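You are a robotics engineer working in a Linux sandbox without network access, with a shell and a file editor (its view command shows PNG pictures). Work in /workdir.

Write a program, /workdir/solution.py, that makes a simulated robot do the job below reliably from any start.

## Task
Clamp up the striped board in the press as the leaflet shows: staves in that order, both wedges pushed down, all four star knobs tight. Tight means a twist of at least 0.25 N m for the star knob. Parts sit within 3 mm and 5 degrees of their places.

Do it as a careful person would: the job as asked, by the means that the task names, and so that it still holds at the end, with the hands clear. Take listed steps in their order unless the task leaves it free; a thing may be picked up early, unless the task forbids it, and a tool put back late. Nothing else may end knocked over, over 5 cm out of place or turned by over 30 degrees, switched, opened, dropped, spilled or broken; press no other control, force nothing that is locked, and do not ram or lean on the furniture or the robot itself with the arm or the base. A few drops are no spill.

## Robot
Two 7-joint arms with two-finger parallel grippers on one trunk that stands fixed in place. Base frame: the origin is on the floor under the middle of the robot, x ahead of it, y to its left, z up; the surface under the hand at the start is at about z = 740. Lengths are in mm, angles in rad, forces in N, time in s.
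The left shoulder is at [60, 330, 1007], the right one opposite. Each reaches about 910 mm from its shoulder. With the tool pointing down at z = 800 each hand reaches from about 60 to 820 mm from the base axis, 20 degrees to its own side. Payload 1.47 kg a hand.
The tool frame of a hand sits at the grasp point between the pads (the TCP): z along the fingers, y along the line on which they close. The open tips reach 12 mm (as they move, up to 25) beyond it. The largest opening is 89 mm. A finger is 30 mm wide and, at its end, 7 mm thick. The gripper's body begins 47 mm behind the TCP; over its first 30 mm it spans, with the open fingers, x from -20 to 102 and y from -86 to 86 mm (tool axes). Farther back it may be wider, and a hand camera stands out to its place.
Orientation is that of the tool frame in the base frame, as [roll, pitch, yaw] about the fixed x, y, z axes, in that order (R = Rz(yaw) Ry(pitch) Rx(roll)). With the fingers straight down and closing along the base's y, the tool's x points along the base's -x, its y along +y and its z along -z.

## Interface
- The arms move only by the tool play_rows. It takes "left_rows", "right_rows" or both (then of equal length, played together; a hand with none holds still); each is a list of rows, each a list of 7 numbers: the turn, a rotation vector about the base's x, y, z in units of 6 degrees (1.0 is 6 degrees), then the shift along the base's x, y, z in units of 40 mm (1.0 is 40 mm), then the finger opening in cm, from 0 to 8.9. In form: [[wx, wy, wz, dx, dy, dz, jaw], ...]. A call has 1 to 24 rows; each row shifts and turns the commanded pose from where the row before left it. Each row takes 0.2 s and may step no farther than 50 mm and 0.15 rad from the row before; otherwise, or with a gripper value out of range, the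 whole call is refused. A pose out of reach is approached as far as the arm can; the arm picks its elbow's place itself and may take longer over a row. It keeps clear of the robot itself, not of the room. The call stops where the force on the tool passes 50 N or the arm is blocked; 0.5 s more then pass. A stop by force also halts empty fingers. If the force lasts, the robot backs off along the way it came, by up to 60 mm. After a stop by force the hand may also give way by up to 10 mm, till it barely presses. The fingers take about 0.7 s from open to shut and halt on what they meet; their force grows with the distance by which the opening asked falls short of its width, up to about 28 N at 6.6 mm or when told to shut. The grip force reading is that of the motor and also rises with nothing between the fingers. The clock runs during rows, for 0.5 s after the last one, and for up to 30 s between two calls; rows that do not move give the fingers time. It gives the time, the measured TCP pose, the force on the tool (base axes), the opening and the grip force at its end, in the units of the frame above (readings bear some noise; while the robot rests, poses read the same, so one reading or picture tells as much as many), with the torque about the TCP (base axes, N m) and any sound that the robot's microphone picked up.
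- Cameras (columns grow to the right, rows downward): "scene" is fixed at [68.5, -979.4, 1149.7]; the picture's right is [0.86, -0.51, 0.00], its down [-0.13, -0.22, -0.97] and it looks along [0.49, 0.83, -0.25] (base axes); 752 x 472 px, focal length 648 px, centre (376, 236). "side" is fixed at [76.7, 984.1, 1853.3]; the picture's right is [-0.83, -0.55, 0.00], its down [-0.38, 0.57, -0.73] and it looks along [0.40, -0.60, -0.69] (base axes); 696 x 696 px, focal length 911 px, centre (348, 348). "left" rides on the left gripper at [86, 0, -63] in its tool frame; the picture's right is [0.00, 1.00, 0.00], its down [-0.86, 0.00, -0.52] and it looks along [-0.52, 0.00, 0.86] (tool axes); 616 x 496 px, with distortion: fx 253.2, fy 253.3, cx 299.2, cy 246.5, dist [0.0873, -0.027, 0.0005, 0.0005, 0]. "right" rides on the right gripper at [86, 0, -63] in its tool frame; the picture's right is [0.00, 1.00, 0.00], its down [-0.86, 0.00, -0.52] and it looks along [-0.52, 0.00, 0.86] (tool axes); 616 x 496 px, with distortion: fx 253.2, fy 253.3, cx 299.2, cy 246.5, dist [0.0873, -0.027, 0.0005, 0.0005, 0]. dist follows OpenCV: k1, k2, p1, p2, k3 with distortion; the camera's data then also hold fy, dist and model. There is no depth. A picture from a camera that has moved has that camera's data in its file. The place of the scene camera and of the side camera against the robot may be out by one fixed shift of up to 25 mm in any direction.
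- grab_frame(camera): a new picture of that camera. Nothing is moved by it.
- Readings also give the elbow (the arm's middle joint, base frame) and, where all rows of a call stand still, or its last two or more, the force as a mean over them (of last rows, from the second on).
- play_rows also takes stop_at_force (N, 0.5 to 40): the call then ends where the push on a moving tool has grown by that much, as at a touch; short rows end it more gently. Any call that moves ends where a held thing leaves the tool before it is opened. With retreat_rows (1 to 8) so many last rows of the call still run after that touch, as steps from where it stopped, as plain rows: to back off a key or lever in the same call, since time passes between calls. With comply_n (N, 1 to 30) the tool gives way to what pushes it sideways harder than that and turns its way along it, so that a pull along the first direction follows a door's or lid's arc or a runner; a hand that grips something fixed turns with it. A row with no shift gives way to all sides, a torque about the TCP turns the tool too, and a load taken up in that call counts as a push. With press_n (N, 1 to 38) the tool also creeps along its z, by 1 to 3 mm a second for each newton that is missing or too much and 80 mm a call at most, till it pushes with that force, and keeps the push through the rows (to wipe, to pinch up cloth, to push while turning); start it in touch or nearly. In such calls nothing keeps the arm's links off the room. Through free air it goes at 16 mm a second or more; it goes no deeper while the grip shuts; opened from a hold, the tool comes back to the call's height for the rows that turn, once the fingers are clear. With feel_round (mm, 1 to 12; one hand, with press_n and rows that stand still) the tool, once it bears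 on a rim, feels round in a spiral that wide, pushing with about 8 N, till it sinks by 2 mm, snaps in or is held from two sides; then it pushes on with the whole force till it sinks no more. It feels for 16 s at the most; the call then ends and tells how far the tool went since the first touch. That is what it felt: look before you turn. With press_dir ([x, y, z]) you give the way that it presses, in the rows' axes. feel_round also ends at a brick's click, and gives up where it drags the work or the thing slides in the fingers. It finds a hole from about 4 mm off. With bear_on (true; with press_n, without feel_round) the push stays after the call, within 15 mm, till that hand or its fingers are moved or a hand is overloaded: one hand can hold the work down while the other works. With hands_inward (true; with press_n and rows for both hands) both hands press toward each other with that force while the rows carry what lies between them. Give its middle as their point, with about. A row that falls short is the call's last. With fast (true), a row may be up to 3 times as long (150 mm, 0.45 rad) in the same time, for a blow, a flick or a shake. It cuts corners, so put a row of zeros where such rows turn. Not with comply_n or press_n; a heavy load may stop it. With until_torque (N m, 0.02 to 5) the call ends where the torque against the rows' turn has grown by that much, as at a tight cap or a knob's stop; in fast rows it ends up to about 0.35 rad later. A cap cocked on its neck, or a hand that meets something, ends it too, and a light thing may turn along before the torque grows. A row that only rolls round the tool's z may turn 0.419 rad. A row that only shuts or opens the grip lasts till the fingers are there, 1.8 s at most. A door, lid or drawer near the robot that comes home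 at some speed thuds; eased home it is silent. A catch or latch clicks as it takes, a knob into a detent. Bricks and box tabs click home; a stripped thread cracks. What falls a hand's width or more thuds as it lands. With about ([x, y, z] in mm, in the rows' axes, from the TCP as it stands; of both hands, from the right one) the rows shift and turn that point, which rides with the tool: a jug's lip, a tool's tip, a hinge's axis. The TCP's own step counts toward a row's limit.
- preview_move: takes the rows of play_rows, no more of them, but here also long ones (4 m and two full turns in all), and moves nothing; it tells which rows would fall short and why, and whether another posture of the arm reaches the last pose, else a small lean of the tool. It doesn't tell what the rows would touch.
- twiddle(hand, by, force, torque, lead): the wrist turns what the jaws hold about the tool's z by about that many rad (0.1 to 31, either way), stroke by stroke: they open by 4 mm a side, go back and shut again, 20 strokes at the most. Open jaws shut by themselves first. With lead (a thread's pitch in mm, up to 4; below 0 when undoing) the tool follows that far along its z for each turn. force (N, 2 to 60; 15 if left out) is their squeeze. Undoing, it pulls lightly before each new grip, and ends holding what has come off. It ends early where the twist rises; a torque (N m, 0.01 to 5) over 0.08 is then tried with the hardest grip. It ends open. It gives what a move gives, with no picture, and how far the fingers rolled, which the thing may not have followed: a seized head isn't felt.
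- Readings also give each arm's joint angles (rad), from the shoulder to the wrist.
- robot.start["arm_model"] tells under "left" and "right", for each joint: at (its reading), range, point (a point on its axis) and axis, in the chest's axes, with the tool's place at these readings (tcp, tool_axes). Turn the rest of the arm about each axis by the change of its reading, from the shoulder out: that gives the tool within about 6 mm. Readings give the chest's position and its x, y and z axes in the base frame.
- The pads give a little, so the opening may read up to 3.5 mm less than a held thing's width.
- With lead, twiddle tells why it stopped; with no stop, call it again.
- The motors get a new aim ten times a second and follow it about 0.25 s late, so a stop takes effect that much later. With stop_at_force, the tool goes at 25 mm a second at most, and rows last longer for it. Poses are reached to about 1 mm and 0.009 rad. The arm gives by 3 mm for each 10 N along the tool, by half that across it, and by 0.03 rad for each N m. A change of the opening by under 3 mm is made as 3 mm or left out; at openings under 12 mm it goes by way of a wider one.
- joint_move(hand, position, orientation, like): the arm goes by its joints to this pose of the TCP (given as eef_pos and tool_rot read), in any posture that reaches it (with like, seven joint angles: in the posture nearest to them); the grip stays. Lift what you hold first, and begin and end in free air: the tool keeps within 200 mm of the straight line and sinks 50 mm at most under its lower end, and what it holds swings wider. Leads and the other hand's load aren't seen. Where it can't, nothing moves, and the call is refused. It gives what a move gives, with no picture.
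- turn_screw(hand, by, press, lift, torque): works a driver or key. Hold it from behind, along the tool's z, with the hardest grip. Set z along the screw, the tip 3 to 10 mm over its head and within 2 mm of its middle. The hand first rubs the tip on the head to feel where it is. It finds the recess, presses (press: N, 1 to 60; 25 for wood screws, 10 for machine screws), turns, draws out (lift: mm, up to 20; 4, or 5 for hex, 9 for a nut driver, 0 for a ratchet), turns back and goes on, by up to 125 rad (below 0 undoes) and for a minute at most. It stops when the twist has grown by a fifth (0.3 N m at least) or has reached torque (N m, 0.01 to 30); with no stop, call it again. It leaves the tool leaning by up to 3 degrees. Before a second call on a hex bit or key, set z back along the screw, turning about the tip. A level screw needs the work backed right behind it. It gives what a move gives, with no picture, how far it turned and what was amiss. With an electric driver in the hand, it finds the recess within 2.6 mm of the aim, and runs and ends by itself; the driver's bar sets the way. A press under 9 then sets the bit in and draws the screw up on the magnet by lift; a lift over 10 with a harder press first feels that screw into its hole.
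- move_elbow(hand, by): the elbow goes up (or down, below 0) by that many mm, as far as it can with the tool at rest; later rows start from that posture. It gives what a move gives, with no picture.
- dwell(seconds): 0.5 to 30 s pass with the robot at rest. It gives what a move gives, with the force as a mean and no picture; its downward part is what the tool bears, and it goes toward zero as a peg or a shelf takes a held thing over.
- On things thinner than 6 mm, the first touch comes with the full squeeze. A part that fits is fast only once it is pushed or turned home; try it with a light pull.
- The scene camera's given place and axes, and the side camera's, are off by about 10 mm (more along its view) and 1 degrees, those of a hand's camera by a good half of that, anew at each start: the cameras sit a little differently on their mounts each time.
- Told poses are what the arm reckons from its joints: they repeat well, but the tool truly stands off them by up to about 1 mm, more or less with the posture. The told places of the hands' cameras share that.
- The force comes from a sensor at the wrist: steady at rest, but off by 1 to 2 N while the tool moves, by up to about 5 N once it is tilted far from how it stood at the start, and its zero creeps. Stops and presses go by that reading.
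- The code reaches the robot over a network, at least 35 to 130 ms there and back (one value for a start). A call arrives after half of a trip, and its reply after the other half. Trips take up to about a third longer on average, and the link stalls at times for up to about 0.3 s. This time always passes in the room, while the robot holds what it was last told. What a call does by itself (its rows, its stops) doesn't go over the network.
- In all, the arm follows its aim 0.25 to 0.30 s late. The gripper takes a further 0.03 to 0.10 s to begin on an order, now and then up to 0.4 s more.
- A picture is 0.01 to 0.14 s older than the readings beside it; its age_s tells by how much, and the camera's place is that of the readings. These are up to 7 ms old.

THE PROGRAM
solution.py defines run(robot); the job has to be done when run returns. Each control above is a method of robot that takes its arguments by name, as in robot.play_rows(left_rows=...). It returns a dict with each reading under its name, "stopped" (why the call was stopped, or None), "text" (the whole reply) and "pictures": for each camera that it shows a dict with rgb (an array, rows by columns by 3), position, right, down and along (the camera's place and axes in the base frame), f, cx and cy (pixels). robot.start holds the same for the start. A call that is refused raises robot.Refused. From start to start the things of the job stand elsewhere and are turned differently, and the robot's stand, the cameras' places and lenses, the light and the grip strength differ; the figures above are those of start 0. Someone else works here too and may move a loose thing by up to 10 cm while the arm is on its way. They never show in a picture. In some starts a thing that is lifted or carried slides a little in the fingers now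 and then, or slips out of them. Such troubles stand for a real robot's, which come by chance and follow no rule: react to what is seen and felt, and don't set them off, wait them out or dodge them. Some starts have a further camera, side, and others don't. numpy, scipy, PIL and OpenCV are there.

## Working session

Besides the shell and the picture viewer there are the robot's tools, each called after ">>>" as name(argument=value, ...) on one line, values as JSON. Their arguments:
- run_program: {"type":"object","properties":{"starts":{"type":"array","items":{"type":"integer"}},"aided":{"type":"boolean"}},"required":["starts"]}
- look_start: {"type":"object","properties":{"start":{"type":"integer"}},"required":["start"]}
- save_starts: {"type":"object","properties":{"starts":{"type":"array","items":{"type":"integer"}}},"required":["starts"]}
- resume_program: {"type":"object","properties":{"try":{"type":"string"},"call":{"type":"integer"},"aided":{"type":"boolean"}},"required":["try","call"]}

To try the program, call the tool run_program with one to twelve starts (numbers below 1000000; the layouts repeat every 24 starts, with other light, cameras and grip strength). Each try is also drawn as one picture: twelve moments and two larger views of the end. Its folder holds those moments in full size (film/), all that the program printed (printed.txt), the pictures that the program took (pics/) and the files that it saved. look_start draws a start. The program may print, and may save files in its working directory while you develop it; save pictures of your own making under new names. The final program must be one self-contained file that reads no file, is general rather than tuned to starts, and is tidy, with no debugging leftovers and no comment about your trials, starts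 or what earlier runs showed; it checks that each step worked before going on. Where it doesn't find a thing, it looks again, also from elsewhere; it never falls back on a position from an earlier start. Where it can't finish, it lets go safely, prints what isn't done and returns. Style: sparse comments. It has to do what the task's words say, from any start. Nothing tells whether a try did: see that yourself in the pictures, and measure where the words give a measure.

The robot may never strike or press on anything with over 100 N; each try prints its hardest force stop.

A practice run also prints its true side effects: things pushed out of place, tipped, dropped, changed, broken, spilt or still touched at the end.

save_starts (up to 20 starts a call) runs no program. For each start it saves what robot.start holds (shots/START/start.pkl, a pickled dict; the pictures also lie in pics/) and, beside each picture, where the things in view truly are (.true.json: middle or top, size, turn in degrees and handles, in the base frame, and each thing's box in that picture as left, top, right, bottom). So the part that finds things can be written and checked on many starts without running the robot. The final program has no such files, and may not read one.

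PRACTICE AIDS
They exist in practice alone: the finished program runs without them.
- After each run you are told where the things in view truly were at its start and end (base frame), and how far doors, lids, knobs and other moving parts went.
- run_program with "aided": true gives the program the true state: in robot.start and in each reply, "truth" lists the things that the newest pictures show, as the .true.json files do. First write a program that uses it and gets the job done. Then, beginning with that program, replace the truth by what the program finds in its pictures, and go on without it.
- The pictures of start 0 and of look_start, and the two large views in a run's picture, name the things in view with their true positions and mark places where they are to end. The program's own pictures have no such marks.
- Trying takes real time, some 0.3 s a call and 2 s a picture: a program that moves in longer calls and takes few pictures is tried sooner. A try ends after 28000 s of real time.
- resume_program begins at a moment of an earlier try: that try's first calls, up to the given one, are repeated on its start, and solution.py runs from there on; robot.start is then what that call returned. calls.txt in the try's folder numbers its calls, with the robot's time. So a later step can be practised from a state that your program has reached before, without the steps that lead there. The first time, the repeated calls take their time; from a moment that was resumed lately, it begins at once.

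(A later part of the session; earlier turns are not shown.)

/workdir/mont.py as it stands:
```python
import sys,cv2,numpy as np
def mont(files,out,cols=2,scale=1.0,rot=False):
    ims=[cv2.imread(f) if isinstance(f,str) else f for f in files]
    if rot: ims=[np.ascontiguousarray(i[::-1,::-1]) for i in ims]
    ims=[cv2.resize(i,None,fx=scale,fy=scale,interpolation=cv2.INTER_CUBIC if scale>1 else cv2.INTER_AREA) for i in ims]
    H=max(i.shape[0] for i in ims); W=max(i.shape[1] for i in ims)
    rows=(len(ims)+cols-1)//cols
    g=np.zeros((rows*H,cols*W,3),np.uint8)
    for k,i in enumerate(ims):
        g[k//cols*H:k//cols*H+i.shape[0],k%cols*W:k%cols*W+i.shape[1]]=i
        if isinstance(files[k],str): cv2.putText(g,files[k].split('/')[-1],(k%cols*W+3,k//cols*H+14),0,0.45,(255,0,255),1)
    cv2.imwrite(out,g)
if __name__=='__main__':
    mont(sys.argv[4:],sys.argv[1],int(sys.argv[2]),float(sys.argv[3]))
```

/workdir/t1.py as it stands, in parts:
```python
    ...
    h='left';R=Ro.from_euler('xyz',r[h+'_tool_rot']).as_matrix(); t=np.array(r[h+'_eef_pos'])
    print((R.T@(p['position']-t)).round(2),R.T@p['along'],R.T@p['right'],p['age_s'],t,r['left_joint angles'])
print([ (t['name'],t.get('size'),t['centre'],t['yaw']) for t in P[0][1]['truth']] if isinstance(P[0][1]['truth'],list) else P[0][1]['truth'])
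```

```bash
cd /workdir; cat runs/005_start2/printed.txt | cut -c1-260; ls runs/005_start2/pics | grep png
```

```text
/workdir/runs/005_start2 True 1798109437.5869746
right [450, -300, 1000] -> [450.9, -300.8, 999.8] [ 0.0008 -0.0014 -0.0014] F [-0.1, -0.2, -0.2] gap 88.9 0.1 [1.126, -0.485, -0.895, 2.218, -0.391, 1.264, -1.677] None t 2.2 1.71
right [520, -330, 950] -> [520.4, -329.7, 950.9] [-0.005   0.0036  0.0022] F [0.3, -0.5, 0.2] gap 88.9 0.0 [1.178, -0.026, -1.168, 2.1, -0.033, 1.056, -1.546] None t 3.6 1.24
snap 1.69 ['stopped', 'text', 'taken', 'truth', 'pictures']
right [640, -400, 870] -> [638.9, -400.0, 869.5] [ 0.0058 -0.004  -0.0002] F [-0.1, -0.1, 0.3] gap 88.9 0.0 [0.63, 0.707, -0.965, 1.662, 0.644, 1.119, -1.564] None t 5.2 1.32
snap 1.64 ['stopped', 'text', 'taken', 'truth', 'pictures']
right [640, -400, 870] -> [640.4, -399.5, 871.0] [-0.0036  0.002   0.002 ] F [-0.2, -0.3, -0.1] gap 88.9 0.0 [0.721, 0.826, -1.131, 1.635, 0.789, 1.206, -0.59] None t 7.5 1.93
snap 1.22 ['stopped', 'text', 'taken', 'truth', 'pictures']
right [670, -330, 830] -> [669.5, -330.6, 829.9] [ 0.0054 -0.0002 -0.0016] F [0.1, 0.0, -0.2] gap 88.9 0.0 [0.892, 0.82, -1.058, 1.833, 1.031, 0.803, -0.634] None t 9.3 1.15
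snap 1.22 ['stopped', 'text', 'taken', 'truth', 'pictures']
right [650, -430, 835] -> [650.5, -429.2, 834.5] [0.001  0.0023 0.0041] F [0.2, -0.1, -0.4] gap 88.9 0.0 [0.656, 0.991, -1.175, 1.578, 0.955, 1.243, 0.384] None t 12.4 2.4
snap 1.76 ['stopped', 'text', 'taken', 'truth', 'pictures']
right [670, -340, 835] -> [670.3, -340.0, 834.8] [-0.002   0.0016 -0.0082] F [0.2, -0.7, -0.2] gap 88.9 0.0 [0.789, 1.058, -1.22, 1.511, 1.012, 1.297, 1.028] None t 14.0 1.1
snap 1.35 ['stopped', 'text', 'taken', 'truth', 'pictures']
right [560, -180, 850] -> [559.4, -178.8, 850.0] [0.0034 0.0004 0.0054] F [1.0, -0.3, 0.2] gap 88.9 0.1 [1.391, 0.857, -1.335, 1.929, 0.932, 1.166, 0.66] None t 15.8 1.14
snap 1.34 ['stopped', 'text', 'taken', 'truth', 'pictures']
right [560, -180, 850] -> [561.0, -180.5, 850.2] [ 0.0019  0.0001 -0.0034] F [0.3, -0.2, 0.0] gap 88.9 0.1 [1.262, 0.618, -1.107, 1.953, 0.667, 0.995, -0.752] None t 18.9 2.36
snap 1.72 ['stopped', 'text', 'taken', 'truth', 'pictures']
right [520, -120, 850] -> [520.4, -120.9, 850.2] [ 0.002  -0.003   0.0048] F [0.0, 0.1, 0.0] gap 88.9 0.1 [1.237, 0.394, -0.867, 2.053, 0.4, 0.862, -2.025] None t 22.1 2.23
snap 1.31 ['stopped', 'text', 'taken', 'truth', 'pictures']
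right [560, 40, 880] -> [559.3, 40.0, 879.9] [-0.005   0.0006 -0.0048] F [0.1, 0.0, -0.3] gap 88.9 0.1 [1.218, 0.764, -0.826, 1.442, 0.574, 1.19, -1.248] None t 23.9 1.29
snap 1.77 ['stopped', 'text', 'taken', 'truth', 'pictures']
right [560, 40, 880] -> [560.5, 39.6, 880.2] [ 0.0038 -0.0035  0.0039] F [0.2, -0.3, -0.4] gap 88.9 0.1 [1.55, 0.684, -1.042, 1.859, 0.869, 0.686, -0.431] None t 26.4 1.76
snap 1.35 ['stopped', 'text', 'taken', 'truth', 'pictures']
right [620, 0, 900] -> [619.8, 0.5, 899.1] [-0.0015 -0.0019 -0.0045] F [-0.1, -0.3, -0.2] gap 88.9 0.1 [1.471, 0.883, -1.178, 1.655, 0.822, 0.866, 0.115] None t 28.1 1.35
snap 1.26 ['stopped', 'text', 'taken', 'truth', 'pictures']
right [600, 20, 880] -> [600.5, 20.3, 879.9] [ 0.003  -0.0016 -0.0002] F [-0.4, -0.6, -0.9] gap 88.9 0.0 [1.159, 0.904, -0.949, 1.295, 0.731, 1.293, 1.778] None t 31.6 3.51
snap 1.82 ['stopped', 'text', 'taken', 'truth', 'pictures']
right [374, -35, 850] -> [374.0, -36.3, 849.4] [ 0.001  -0.0032  0.0056] F [0.0, -0.4, -0.1] gap 88.9 0.1 [1.564, 0.065, -0.813, 2.36, 0.066, 0.737, -0.089] None t 35.7 3.28
snap 1.32 ['stopped', 'text', 'taken', 'truth', 'pictures']
right [450, -380, 850] -> [450.4, -380.8, 851.0] [ 0.0006 -0.002  -0.011 ] F [0.1, 0.2, 0.0] gap 88.9 0.1 [1.122, -0.215, -1.255, 2.478, -0.3, 0.75, 0.108] None t 38.2 1.67
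right [450, -380, 775] -> [450.0, -380.0, 774.1] [-0.0006  0.005   0.004 ] F [0.0, 0.1, -0.2] gap 88.9 0.0 [1.913, -0.3, -2.094, 2.503, -0.513, 0.55, 0.244] None t 39.3 1.63
right [450, -380, 745] -> [450.2, -380.0, 752.2] [0.0006 0.002  0.003 ] F [0.0, -0.1, -0.2] gap 88.9 0.2 [2.009, -0.374, -2.213, 2.494, -0.644, 0.51, 0.339] stopped in row 13 (right hand): the force on the tool changed by as much as was asked; the commanded po
    
  rest [450.1, -380.0, 752.2] [-0.1, -0.3, -0.1] 88.9
snap 1.18 ['stopped', 'text', 'taken', 'truth', 'pictures']
right [450, -380, 775] -> [450.3, -379.4, 775.0] [0.0006 0.002  0.003 ] F [-0.2, -0.3, -0.4] gap 60.0 0.0 [1.899, -0.304, -2.079, 2.505, -0.524, 0.552, 0.255] None t 46.5 1.02
right [450, -380, 745] -> [450.3, -380.1, 761.1] [0.0006 0.002  0.003 ] F [-0.1, -0.4, 0.0] gap 60.0 0.1 [1.962, -0.351, -2.157, 2.496, -0.606, 0.529, 0.311] stopped in row 9 (right hand): the force on the tool changed by as much as was asked; the commanded po
    
  rest [450.3, -380.0, 761.1] [0.1, -0.5, 0.0] 60.0
snap 1.09 ['stopped', 'text', 'taken', 'truth', 'pictures']
right [450, -380, 775] -> [449.3, -379.4, 774.5] [-0.0016  0.001  -0.005 ] F [0.5, -0.2, -0.3] gap 39.9 0.1 [1.89, -0.302, -2.072, 2.508, -0.529, 0.548, 0.267] None t 52.9 1.14
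right [450, -380, 745] -> [450.2, -379.6, 764.0] [-0.0016  0.     -0.004 ] F [0.5, -0.2, 0.5] gap 39.9 0.0 [1.944, -0.34, -2.136, 2.501, -0.595, 0.532, 0.312] stopped in row 8 (right hand): the force on the tool changed by as much as was asked; the commanded p
    
  rest [450.0, -379.6, 764.0] [0.3, -0.2, 0.3] 39.9
snap 1.18 ['stopped', 'text', 'taken', 'truth', 'pictures']
right [450, -380, 775] -> [449.7, -379.6, 774.7] [-0.0016 -0.      0.005 ] F [-0.2, -0.2, -0.4] gap 30.0 0.1 [1.885, -0.307, -2.068, 2.506, -0.538, 0.552, 0.264] None t 59.0 0.9
right [450, -380, 745] -> [450.1, -380.0, 764.9] [-0.0016 -0.      0.005 ] F [-0.7, -0.2, 0.9] gap 30.0 0.1 [1.932, -0.342, -2.126, 2.499, -0.597, 0.536, 0.304] stopped in row 7 (right hand): the force on the tool changed by as much as was asked; the commanded
    
  rest [450.1, -380.0, 764.9] [-0.5, -0.2, 0.3] 30.0
snap 1.07 ['stopped', 'text', 'taken', 'truth', 'pictures']
right [450, -380, 775] -> [450.0, -379.9, 774.8] [-0.0026  0.     -0.005 ] F [0.3, 0.1, -0.3] gap 20.1 0.2 [1.881, -0.311, -2.065, 2.505, -0.541, 0.553, 0.272] None t 65.0 1.2
right [450, -380, 745] -> [450.1, -380.3, 765.0] [-0.0026  0.002  -0.005 ] F [0.0, -0.3, 0.0] gap 20.1 0.1 [1.927, -0.342, -2.121, 2.501, -0.597, 0.538, 0.312] stopped in row 7 (right hand): the force on the tool changed by as much as was asked; the commanded 
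    
  rest [450.0, -380.3, 765.0] [0.1, -0.2, 0.1] 20.1
snap 0.97 ['stopped', 'text', 'taken', 'truth', 'pictures']
right [450, -380, 775] -> [449.7, -380.0, 774.8] [ 0.0076 -0.002   0.005 ] F [0.0, 0.0, -0.3] gap 0.0 22.9 [1.864, -0.318, -2.051, 2.506, -0.541, 0.552, 0.258] None t 71.0 0.92
right [450, -380, 745] -> [449.4, -379.8, 764.5] [0.0076 0.     0.005 ] F [0.1, -0.1, 0.3] gap 0.0 22.0 [1.915, -0.351, -2.114, 2.501, -0.6, 0.534, 0.3] stopped in row 7 (right hand): the force on the tool changed by as much as was asked; the commanded pose no
    
  rest [449.3, -379.9, 764.5] [0.0, 0.0, 0.3] 0.0
snap 0.98 ['stopped', 'text', 'taken', 'truth', 'pictures']
right [450, -380, 900] -> [450.3, -379.1, 899.1] [-0.0086 -0.002  -0.007 ] F [-0.2, 0.1, -0.7] gap 0.0 22.4 [1.023, -0.372, -1.101, 2.412, -0.421, 0.944, 0.213] None t 77.0 1.31
right [450.5, -380, 900] -> [450.3, -380.5, 900.7] [ 0.0006 -0.002   0.002 ] F [0.0, -0.1, -0.1] gap 0.0 23.0 [1.026, -0.379, -1.108, 2.407, -0.417, 0.951, 0.197] None t 77.9 0.6
right [450.5, -380, 900] -> [450.6, -380.4, 899.4] [ 0.0006 -0.002   0.002 ] F [0.0, 0.1, -0.3] gap 0.0 22.7 [1.028, -0.375, -1.112, 2.409, -0.417, 0.948, 0.195] None t 78.7 0.69
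right [450.5, -380, 900] -> [450.6, -379.4, 900.6] [ 0.0006 -0.002   0.003 ] F [-0.1, -0.2, 0.1] gap 0.0 22.7 [1.028, -0.377, -1.107, 2.407, -0.415, 0.951, 0.199] None t 79.5 0.66
right [450.5, -380, 900] -> [450.7, -380.7, 899.7] [ 0.0016  0.007  -0.007 ] F [-0.3, -0.1, -0.4] gap 0.0 23.3 [1.035, -0.367, -1.117, 2.4, -0.403, 0.955, 0.195] None t 80.3 1.24
  step [452.0, -380.5, 899.7] [-3.14, 0.007, -0.007]
  step [451.9, -380.6, 899.6] [-3.14, 0.007, -0.007]
  step [451.9, -380.6, 899.6] [-3.14, 0.007, -0.007]
  zero [451.9, -380.6, 899.6] [-3.14, 0.007, -0.007]
  zero [451.9, -380.6, 899.6] [-3.14, 0.007, -0.007]
  zero [451.9, -380.6, 899.6] [-3.14, 0.007, -0.007]
  rot [452.6, -380.9, 899.8] [-3.14, 0.007, 0.004]
  rot [452.6, -380.9, 899.7] [-3.14, 0.007, 0.002]
  rot [452.6, -380.9, 899.7] [-3.14, 0.007, 0.002]
1798109536.116972
000_left.png
000_right.png
000_scene.png
000_side.png
003_right.png
006_right.png
008_right.png
010_right.png
013_right.png
015_right.png
017_right.png
020_right.png
022_right.png
025_right.png
027_right.png
029_right.png
032_right.png
034_right.png
042_right.png
048_right.png
054_right.png
060_right.png
066_right.png
072_right.png
```

```bash
cd /workdir; python3 -c "
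from mont import *
d='runs/005_start2/pics/'
mont([d+'%03d_right.png'%k for k in (6,8,10,13,17,20)],'tmp/m.png',2,1.2)
mont([d+'%03d_right.png'%k for k in (42,48,54,60,66,72,25,29,34)],'tmp/m2.png',3,0.8)
"
```

```text
(no output)
```

View /workdir/tmp/m.png

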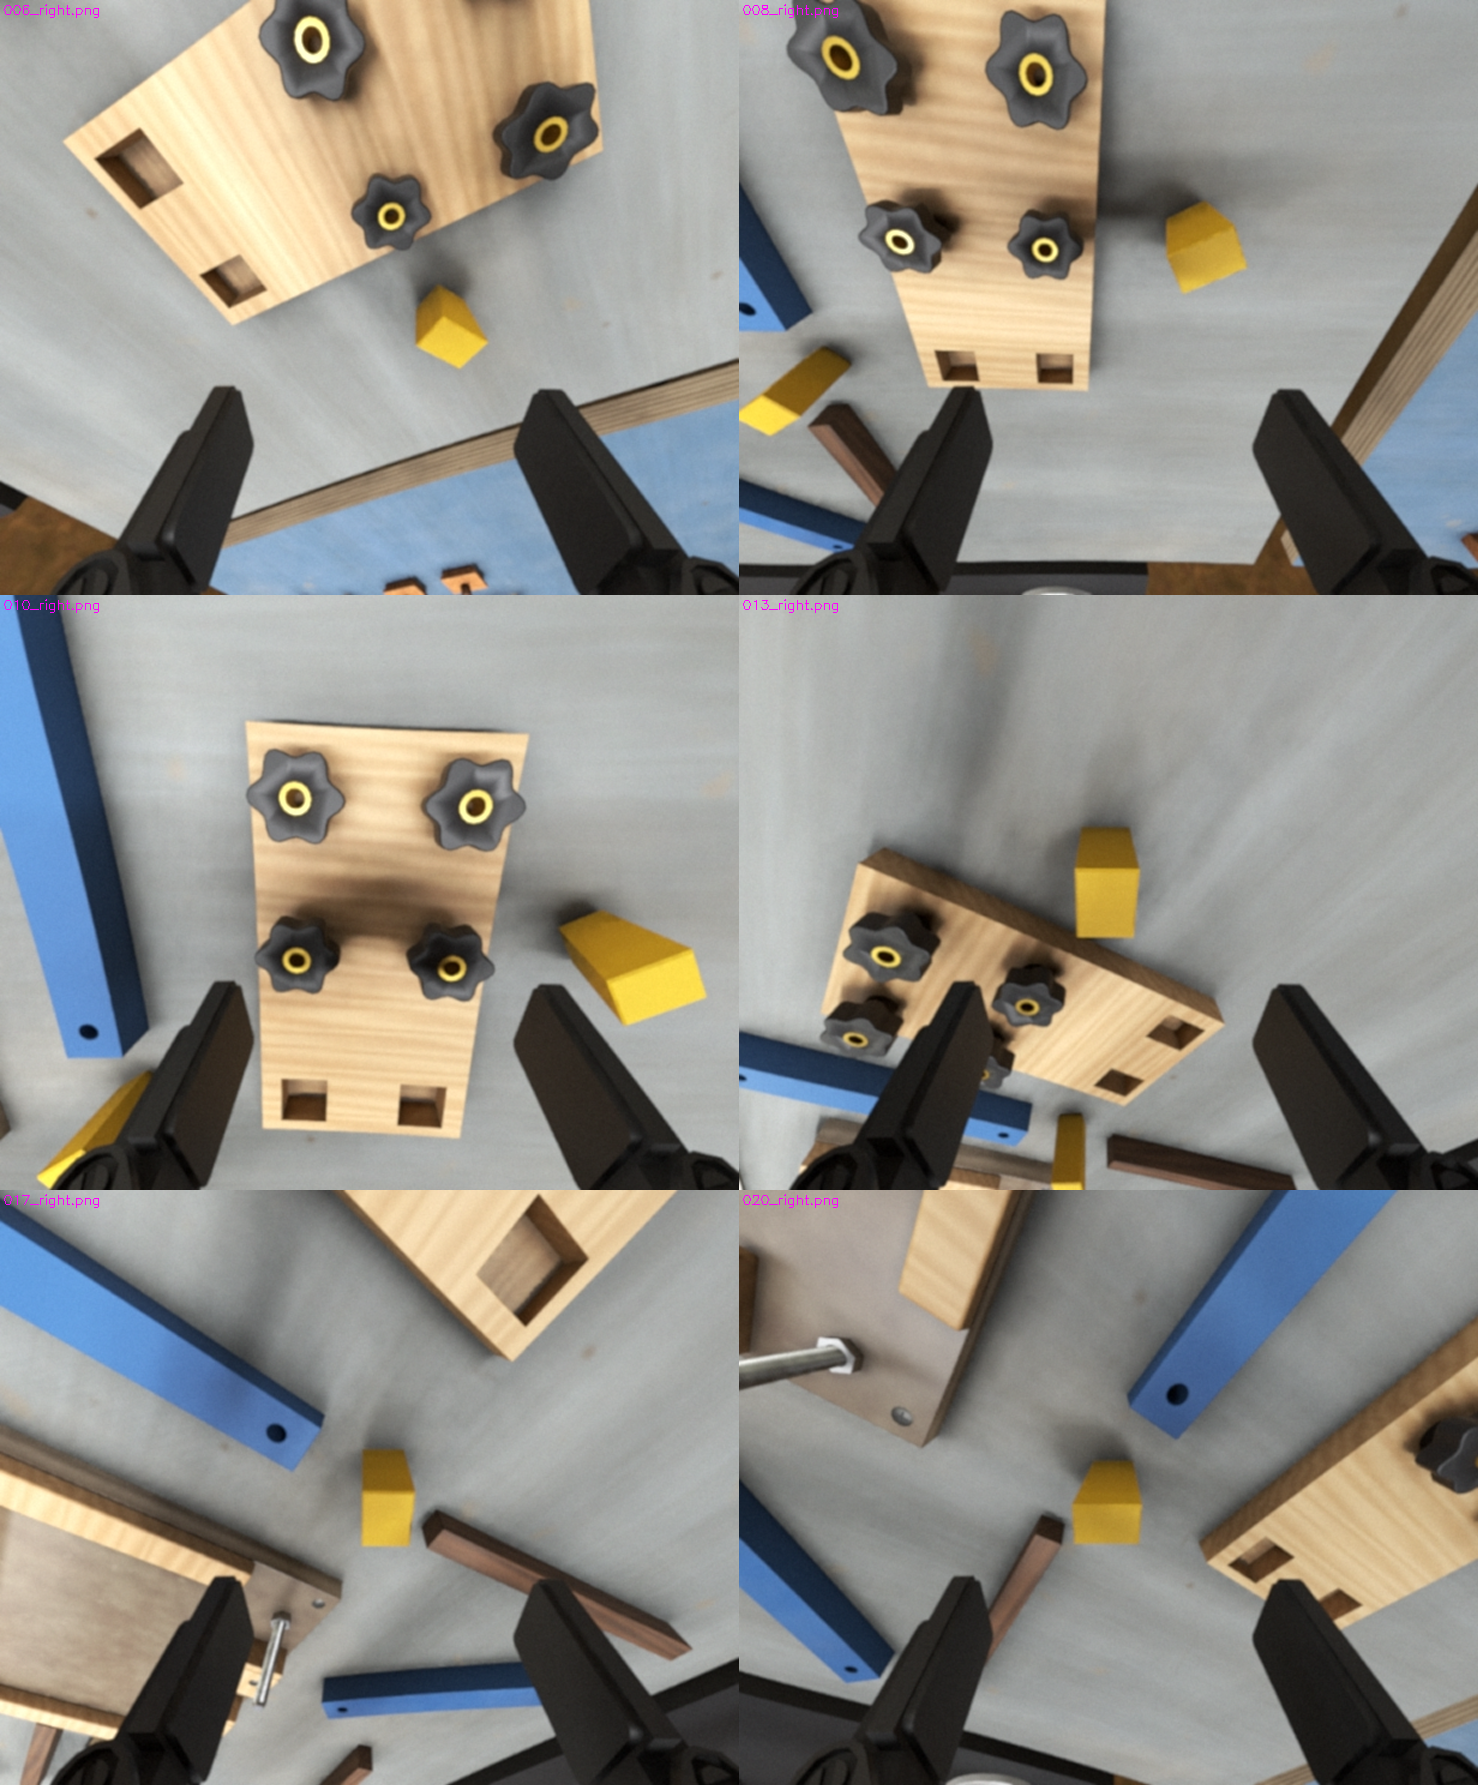

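View /workdir/tmp/m2.png

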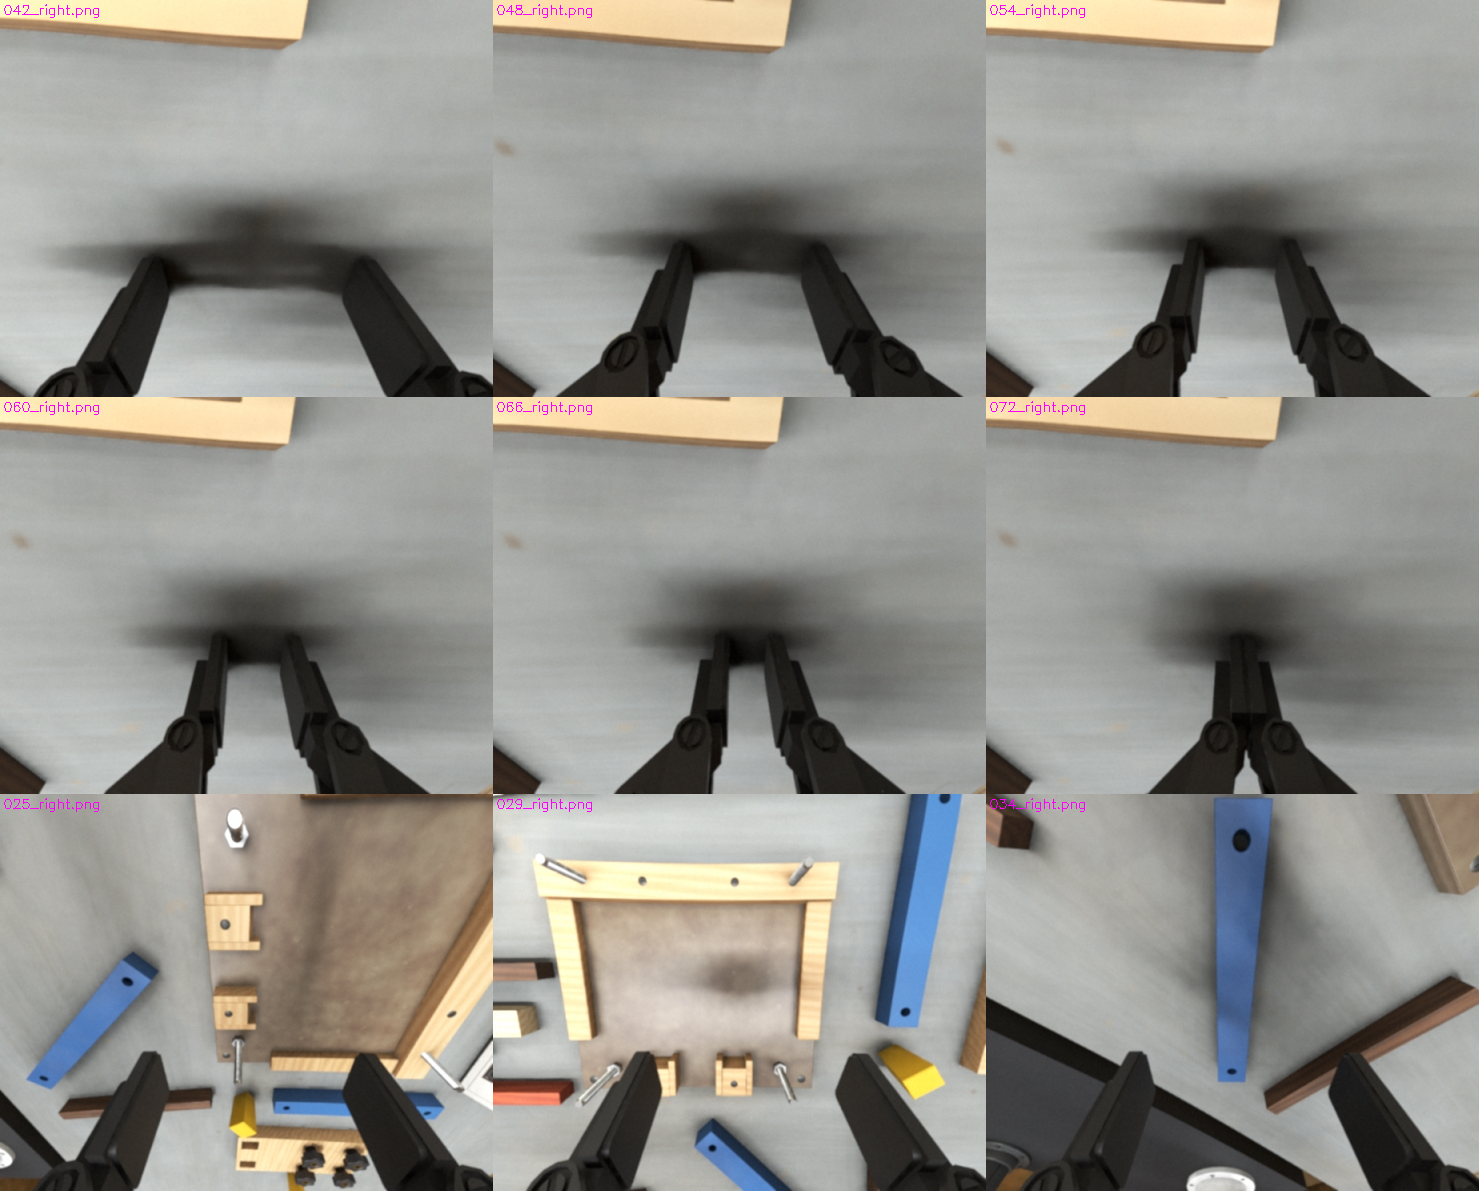

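```bash
mkdir -p /workdir/dev; cd /workdir/dev; cat > geo0.py <<'E'
import numpy as np, cv2, json, glob, pickle
from scipy.spatial.transform import Rotation as Ro
np.set_printoptions(precision=2,suppress=True,linewidth=200)

def rotv(w): return Ro.from_rotvec(w).as_matrix()
def frame(R=np.eye(3), p=(0,0,0)):
    T=np.eye(4); T[:3,:3]=R; T[:3,3]=p; return T
def nudge(v): return frame(rotv(np.asarray(v[3:6])/100.0), v[:3])
def flat(x,y,z,yaw): return frame(rotv([0,0,yaw]),(x,y,z))
def apply(T,X): return X@T[:3,:3].T+T[:3,3]
inv=np.linalg.inv

class View:
    def __init__(s,pic,hand,jaw=89,T=None):
        s.rgb=pic['rgb']; s.hand=hand; s.jaw=jaw
        s.img=cv2.GaussianBlur(s.rgb.astype(np.float32),(0,0),0.7)
        R=np.array([pic['right'],pic['down'],pic['along']]).T
        U,_,V=np.linalg.svd(R)
        s.told=frame(U@V,pic['position']) if T is None else T
        s.f=np.array([pic['f'],pic.get('fy',pic['f'])]); s.c=np.array([pic['cx'],pic['cy']]); s.k=np.array(pic.get('dist',np.zeros(5)))
    def pix(s,Xc,df=0,dc=(0,0),dk=0):
        z=np.maximum(Xc[:,2],1e-3); x=Xc[:,0]/z; y=Xc[:,1]/z; r=np.minimum(x*x+y*y,3.0); k=s.k
        g=1+(k[0]+dk)*r+k[1]*r*r+k[4]*r**3
        return np.c_[x*g+2*k[2]*x*y+k[3]*(r+2*x*x), y*g+k[2]*(r+2*y*y)+2*k[3]*x*y]*(s.f+df)+s.c+dc

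class Shape:
    def __init__(s): s.v=[]; s.e=[]; s.n=[]; s.solids=[]; s.tag=[]
    def prism(s,lo,hi,tag='',edges=True):
        lo=np.array(lo,float); hi=np.array(hi,float); n=len(lo); b=len(s.v); s.v+=list(lo)+list(hi)
        mid=(lo.mean(0)+hi.mean(0))/2
        def pl(a,b_,c):
            N=np.cross(b_-a,c-a); N/=np.linalg.norm(N)
            return (N,N@a) if N@(a-mid)>0 else (-N,-N@a)
        P=[pl(lo[i],lo[(i+1)%n],hi[i]) for i in range(n)]+[pl(*lo[[0,n//3,2*n//3]]),pl(*hi[[0,n//3,2*n//3]])]
        s.solids.append((np.array([p[0] for p in P]),np.array([p[1] for p in P])))
        if edges:
          for i in range(n):
            j=(i+1)%n
            for e,f in (((i,j),(i,n)),((n+i,n+j),(i,n+1)),((j,n+j),(i,j))):
                s.e.append((b+e[0],b+e[1])); s.n.append((P[f[0]][0],P[f[1]][0])); s.tag.append(tag)
        return s
    def box(s,x0,x1,y0,y1,z0,z1,**k):
        q=[(x0,y0),(x1,y0),(x1,y1),(x0,y1)]
        return s.prism([(*p,z0) for p in q],[(*p,z1) for p in q],**k)
    def rod(s,x,y,r,z0,z1,n=16,**k):
        a=np.arange(n)*2*np.pi/n; q=np.c_[x+r*np.cos(a),y+r*np.sin(a)]
        return s.prism([(*p,z0) for p in q],[(*p,z1) for p in q],**k)
    def loop(s,pts,normal=(0,0,1),tag='mark'):
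        b=len(s.v); n=len(pts); s.v+=[np.array(p,float) for p in pts]; N=np.array(normal,float)
        for i in range(n): s.e.append((b+i,b+(i+1)%n)); s.n.append((N,N*0)); s.tag.append(tag)
        return s
    def ring(s,x,y,z,r,n=12,**k):
        a=np.arange(n)*2*np.pi/n; r=r*2/(1+np.cos(np.pi/n))*1.0/((1+np.cos(np.pi/n))/2)**0*1.0
        r=r*(1+np.cos(np.pi/n))/2/np.cos(np.pi/n)
        return s.loop(np.c_[x+r*np.cos(a),y+r*np.sin(a),np.full(n,z)],**k)
    def done(s):
        s.v=np.array(s.v); s.e=np.array(s.e).reshape(-1,2); s.n=np.array(s.n); s.tag=np.array(s.tag); return s

def hidden(solids,eye,X,shrink=0.3):
    out=np.zeros(len(X),bool); D=X-eye
    for N,d in solids:
        a=D@N.T; b=(d-shrink)-N@eye
        with np.errstate(divide='ignore',invalid='ignore'): t=b/a
        t0=np.where(a<0,t,0).max(1); t1=np.where(a>0,t,1).min(1)
        out|=(np.maximum(t0,0)<np.minimum(t1,1))
    return out

def samples(shape,view,C,step=6,**kw):
    # C: shape -> camera
    eye=inv(C)[:3,3]; A=shape.v[shape.e[:,0]]; B=shape.v[shape.e[:,1]]
    to=eye-(A+B)/2; dist=np.linalg.norm(to,axis=1); f=np.einsum('eij,ej->ei',shape.n,to/dist[:,None])
    sharp=np.einsum('ej,ej->e',shape.n[:,0],shape.n[:,1])<0.7
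    use=np.where(sharp,f.max(1)>0.05,f[:,0]*f[:,1]<0)
    L=np.linalg.norm(np.cross(B-A,to/dist[:,None]),axis=1)*view.f[0]/dist
    n=np.where(use,np.clip(np.round(L/step),1,60),0).astype(int)
    e=np.repeat(np.arange(len(n)),n); t=(np.arange(len(e))-np.repeat(np.cumsum(n)-n,n)+0.5)/n[e]
    X=A[e]+(B-A)[e]*t[:,None]; Xc=apply(C,X); uv=view.pix(Xc,**kw)
    H,W=view.img.shape[:2]
    ok=(Xc[:,2]>20)&(uv[:,0]>4)&(uv[:,0]<W-5)&(uv[:,1]>4)&(uv[:,1]<H-5)&(np.hypot(Xc[:,0],Xc[:,1])<1.65*Xc[:,2])&~hidden(shape.solids,eye,X)
    if hasattr(view,'mask'): ok&=view.mask[np.clip(uv[:,1],0,H-1).astype(int),np.clip(uv[:,0],0,W-1).astype(int)]==0
    d=(B-A)[e]; d/=np.linalg.norm(d,axis=1)[:,None]
    tan=view.pix(apply(C,X+0.1*d),**kw)-uv; tan/=np.linalg.norm(tan,axis=1)[:,None]+1e-9
    return e[ok],t[ok],uv[ok],tan[ok],np.minimum(L/np.maximum(n,1)/step,1)[e][ok]

def search(view,uv,tan,reach):
    nor=np.c_[-tan[:,1],tan[:,0]]; s=np.arange(-reach-1.5,reach+1.6,0.5)
    prof=0
    for o in (-1.5,0,1.5):
        P=((uv+o*tan)[:,None]+s[None,:,None]*nor[:,None]).astype(np.float32)
        prof=prof+cv2.remap(view.img,P[...,0],P[...,1],cv2.INTER_CUBIC,borderMode=cv2.BORDER_REPLICATE)/3
    g=np.linalg.norm(prof[:,2:]-prof[:,:-2],axis=2); s=s[1:-1]
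    peak=(g[:,1:-1]>=g[:,:-2])&(g[:,1:-1]>g[:,2:])
    sc=np.where(peak,np.minimum(g[:,1:-1],25)*np.exp(-0.5*(s[1:-1]/(0.6*reach))**2),0)
    i=sc.argmax(1)+1; r=np.arange(len(uv)); a,b,c=g[r,i-1],g[r,i],g[r,i+1]
    off=s[i]+0.25*(a-c)/np.minimum(a-2*b+c,-1e-6)*(sc.max(1)>0)
    w=np.where(sc.max(1)>0,np.clip((b-3)/9,0,1),0)
    return nor,off,w

def fit(model,x0,views,prior,reaches=(12,9,6,4,3,2,2,2),verbose=False,wt=None):
    # model(x) -> list of (shape, [C per view or None]), lens kw per view
    x=np.array(x0,float); xp=x.copy(); prior=np.array(prior,float)
    for reach in reaches:
        parts,kws=model(x); obs=[]
        for pi,(sh,Cs) in enumerate(parts):
            for vi,v in enumerate(views):
                if Cs[vi] is None: continue
                e,t,uv,tan,w0=samples(sh,v,Cs[vi],**kws[vi])
                if len(e)==0: continue
                nor,off,w=search(v,uv,tan,reach); w=w*w0
                if wt: w=w*np.array([wt.get(k,1) for k in sh.tag[e]])
                obs.append((pi,vi,e,t,nor,uv+nor*off[:,None],w))
        def res(x):
            parts,kws=model(x); r=[]
            for pi,vi,e,t,nor,tg,w in obs:
                sh,Cs=parts[pi]; X=sh.v[sh.e[e,0]]*(1-t[:,None])+sh.v[sh.e[e,1]]*t[:,None]
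                r.append(((views[vi].pix(apply(Cs[vi],X),**kws[vi])-tg)*nor).sum(1))
            return np.concatenate(r)
        W=np.concatenate([o[6] for o in obs]); r=res(x); J=np.array([(res(x+d*0.01)-r)/0.01 for d in np.eye(len(x))]).T
        dx=np.zeros(len(x))
        for it in range(6):
            rr=r+J@dx; w=W/(1+(rr/max(0.5,reach/4))**2)**2
            Hs=(J.T*w)@J+np.diag(1/prior**2); dx=np.linalg.solve(Hs,-(J.T*w)@r-(x-xp)/prior**2)
        x+=dx; rr=r+J@dx
        if verbose: print(reach,len(r),'rms',np.sqrt((w*rr**2).sum()/w.sum()).round(3),'inl',((np.abs(rr)<1)&(W>0)).mean().round(2))
    return x,np.sqrt(np.diag(inv(Hs))),obs

def draw(view,items,scale=2,**kw):
    im=cv2.resize(view.rgb[...,::-1],None,fx=scale,fy=scale,interpolation=cv2.INTER_CUBIC)
    for sh,C in items:
        e,t,uv,tan,w=samples(sh,view,C,step=3,**kw)
        for p in uv: cv2.circle(im,(int(round(((p[0]+.5)*scale-.5)*16)),int(round(((p[1]+.5)*scale-.5)*16))),10,(255,0,255),-1,cv2.LINE_AA,4)
    return im

def load(run,hand,ks):
    out=[]
    for k in ks:
        p=json.load(open(f'/workdir/runs/{run}/pics/{k:03d}_{hand}.json')); p['rgb']=cv2.imread(f'/workdir/runs/{run}/pics/{k:03d}_{hand}.png')[...,::-1].copy()
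        out.append(View(p,hand))
    return out
def fmask(views):
    m=np.max([v.img.max(2) for v in views],0)<75
    m=cv2.dilate(cv2.morphologyEx(m.astype(np.uint8),cv2.MORPH_CLOSE,np.ones((15,15))),np.ones((11,11)))
    for v in views: v.mask=m
E
cat > m_press.py <<'E'
from geo0 import *
import sys; sys.path.insert(0,'/workdir'); from mont import mont
L=load('003_start2','left',(2,4,6,9,11,14,16,18,20,23,25,27)); R=load('005_start2','right',(3,6,8,10,13,15,17,20,22,25,27,29,32,34))
fmask(L); fmask(R); R=R[6:13]
views=L+R
D=dict(bz=16,fz=38,rz=30,kz=38,fx=30,Y=135,ri=112,rx=-140,bx=-205,ky=42,kw=19.5,ki=13,kb=-205,kf=-174,kt=-165,sy=95,sb=15,sf=-185,sz=77,sr=4,sx=-190,scr=3.5,fsx=15,bsx=-193,bsy=123)
names=list(D)
def press(d):
    s=Shape(); g=lambda k:d[k]
    s.box(g('bx'),g('fx'),-g('Y'),g('Y'),0,g('bz')); s.box(0,g('fx'),-g('Y'),g('Y'),g('bz'),g('fz'))
    for q in (-1,1):
        s.box(g('rx'),0,q*g('ri'),q*g('Y'),g('bz'),g('rz'))
        c=q*g('ky'); s.box(g('kb'),g('kf'),c-g('ki'),c+g('ki'),g('bz'),g('kz'))
        for p in (-1,1): s.box(g('kb'),g('kt'),c+p*g('ki'),c+p*g('kw'),g('bz'),g('kz'))
        s.rod(g('sb'),q*g('sy'),g('sr'),g('fz'),g('sz'),tag='stud'); s.rod(g('sf'),q*g('sy'),g('sr'),g('bz')+7,g('sz'),tag='stud')
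        s.ring(g('sx'),c,g('kz'),g('scr')); s.ring(g('fsx'),c,g('fz'),g('scr')); s.ring(g('bsx'),q*g('bsy'),g('bz'),g('scr'))
    return s.done()
cache={}
def mk(free,lens,perview):
    def model(x):
        key=tuple(x[16:16+len(names)]) if free else ()
        if key not in cache: cache[key]=press(dict(zip(names,key)) if free else D)
        sh=cache[key]; P=flat(x[0],x[1],x[2],x[3]/100); o=16+len(names)*free
        M={'left':nudge(x[4:10]),'right':nudge(x[10:16])}
        kws=[dict(df=x[o+4*(v.hand=='right')],dc=x[o+4*(v.hand=='right')+1:o+4*(v.hand=='right')+3],dk=x[o+4*(v.hand=='right')+3]/100) if lens else {} for v in views]
        o+=8*lens
        return [(sh,[inv((frame(p=x[o+3*i:o+3*i+3]) if perview else np.eye(4))@v.told@M[v.hand])@P for i,v in enumerate(views)])],kws
    return model
x=np.r_[732,46,740,0,np.zeros(12)]; pr=np.r_[50,50,.01,10,[5]*3,[1]*3,[5]*3,[1]*3]
x,sd,_=fit(mk(0,0,0),x,views,pr,(16,16,12,12,9,9,6,6,4),True); print(x)
x=np.r_[x,[D[k] for k in names]]; pr=np.r_[pr,[3]*len(names)]
x,sd,_=fit(mk(1,0,0),x,views,pr,(8,6,6,4,4,3,2,2),True); print(x[:16]); print({k:round(v,2) for k,v in zip(names,x[16:].tolist())})
x=np.r_[x,np.zeros(8+3*len(views))]; pr=np.r_[pr,[3]*8,[0.1]*(3*len(views))]
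x,sd,_=fit(mk(1,1,1),x,views,pr,(3,2,2,2),True); print(x[:16]); print({k:round(v,2) for k,v in zip(names,x[16:].tolist())}); o=16+len(names); print(x[o:o+8],sd[o:o+8]); print(x[o+8:].reshape(-1,3).T)
pickle.dump(x,open('press_fit.pkl','wb'))
parts,kws=mk(1,1,1)(x)
mont([draw(views[i],[(parts[0][0],parts[0][1][i])],**kws[i]) for i in (8,11)],'/workdir/tmp/m.png',1)
E
time python3 m_press.py
```

```text
16 8465 rms 1.967 inl 0.27
16 8307 rms 1.72 inl 0.36
12 8247 rms 1.247 inl 0.46
12 8239 rms 1.21 inl 0.48
9 8243 rms 0.966 inl 0.53
9 8241 rms 0.962 inl 0.53
6 8250 rms 0.734 inl 0.56
6 8251 rms 0.729 inl 0.56
4 8246 rms 0.547 inl 0.59
[729.59  50.22 740.     0.21   4.66   0.77   2.56  -0.2    0.4    0.37  -8.46  -4.23   4.83   0.2   -0.18  -0.73]
8 8244 rms 0.701 inl 0.68
6 8364 rms 0.576 inl 0.74
6 8350 rms 0.572 inl 0.74
4 8349 rms 0.457 inl 0.76
4 8350 rms 0.455 inl 0.76
3 8358 rms 0.382 inl 0.77
2 8360 rms 0.286 inl 0.77
2 8361 rms 0.281 inl 0.77
[730.19  50.05 740.     0.12   4.43   1.32   2.89   0.07   0.42   0.44  -8.26  -3.27   4.41   0.47  -0.46  -0.73]
{'bz': 19.15, 'fz': 36.68, 'rz': 30.3, 'kz': 38.51, 'fx': 29.76, 'Y': 134.77, 'ri': 111.91, 'rx': -141.86, 'bx': -207.33, 'ky': 42.16, 'kw': 19.89, 'ki': 13.06, 'kb': -204.37, 'kf': -172.17, 'kt': -163.48, 'sy': 96.04, 'sb': 14.78, 'sf': -183.18, 'sz': 76.59, 'sr': 3.33, 'sx': -190.38, 'scr': 3.76, 'fsx': 15.23, 'bsx': -195.68, 'bsy': 123.2}
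3 8359 rms 0.317 inl 0.81
2 8343 rms 0.249 inl 0.82
2 8345 rms 0.246 inl 0.82
2 8350 rms 0.246 inl 0.82
[730.3   50.   740.     0.14   4.     1.27   1.38  -0.1    0.58   0.47  -7.36  -2.89   2.72   0.43  -0.32  -0.8 ]
{'bz': 19.47, 'fz': 37.01, 'rz': 30.6, 'kz': 39.54, 'fx': 29.76, 'Y': 134.68, 'ri': 111.8, 'rx': -141.84, 'bx': -207.4, 'ky': 41.96, 'kw': 19.73, 'ki': 12.8, 'kb': -204.31, 'kf': -172.16, 'kt': -163.49, 'sy': 95.74, 'sb': 14.27, 'sf': -183.26, 'sz': 77.62, 'sr': 3.09, 'sx': -190.32, 'scr': 3.8, 'fsx': 15.19, 'bsx': -196.18, 'bsy': 123.21}
[ 2.    0.06  0.18 -0.12  1.51  1.58  0.3   0.31] [0.43 0.23 0.28 0.08 0.56 0.32 0.45 0.08]
[[-0.08  0.13  0.12  0.01  0.06 -0.09  0.1  -0.03  0.06  0.1  -0.05 -0.19 -0.    0.01  0.05 -0.    0.02 -0.18 -0.04]
 [ 0.02 -0.09 -0.05  0.08 -0.02  0.23 -0.07 -0.06 -0.2  -0.11 -0.05 -0.06 -0.01 -0.03  0.04  0.14  0.11  0.05  0.05]
 [-0.07  0.08 -0.02  0.02  0.01 -0.12  0.04  0.15  0.11  0.03 -0.11 -0.08 -0.01 -0.01  0.02 -0.07  0.04 -0.02  0.01]]
real	0m6.172s
user	0m7.387s
sys	0m0.212s
```

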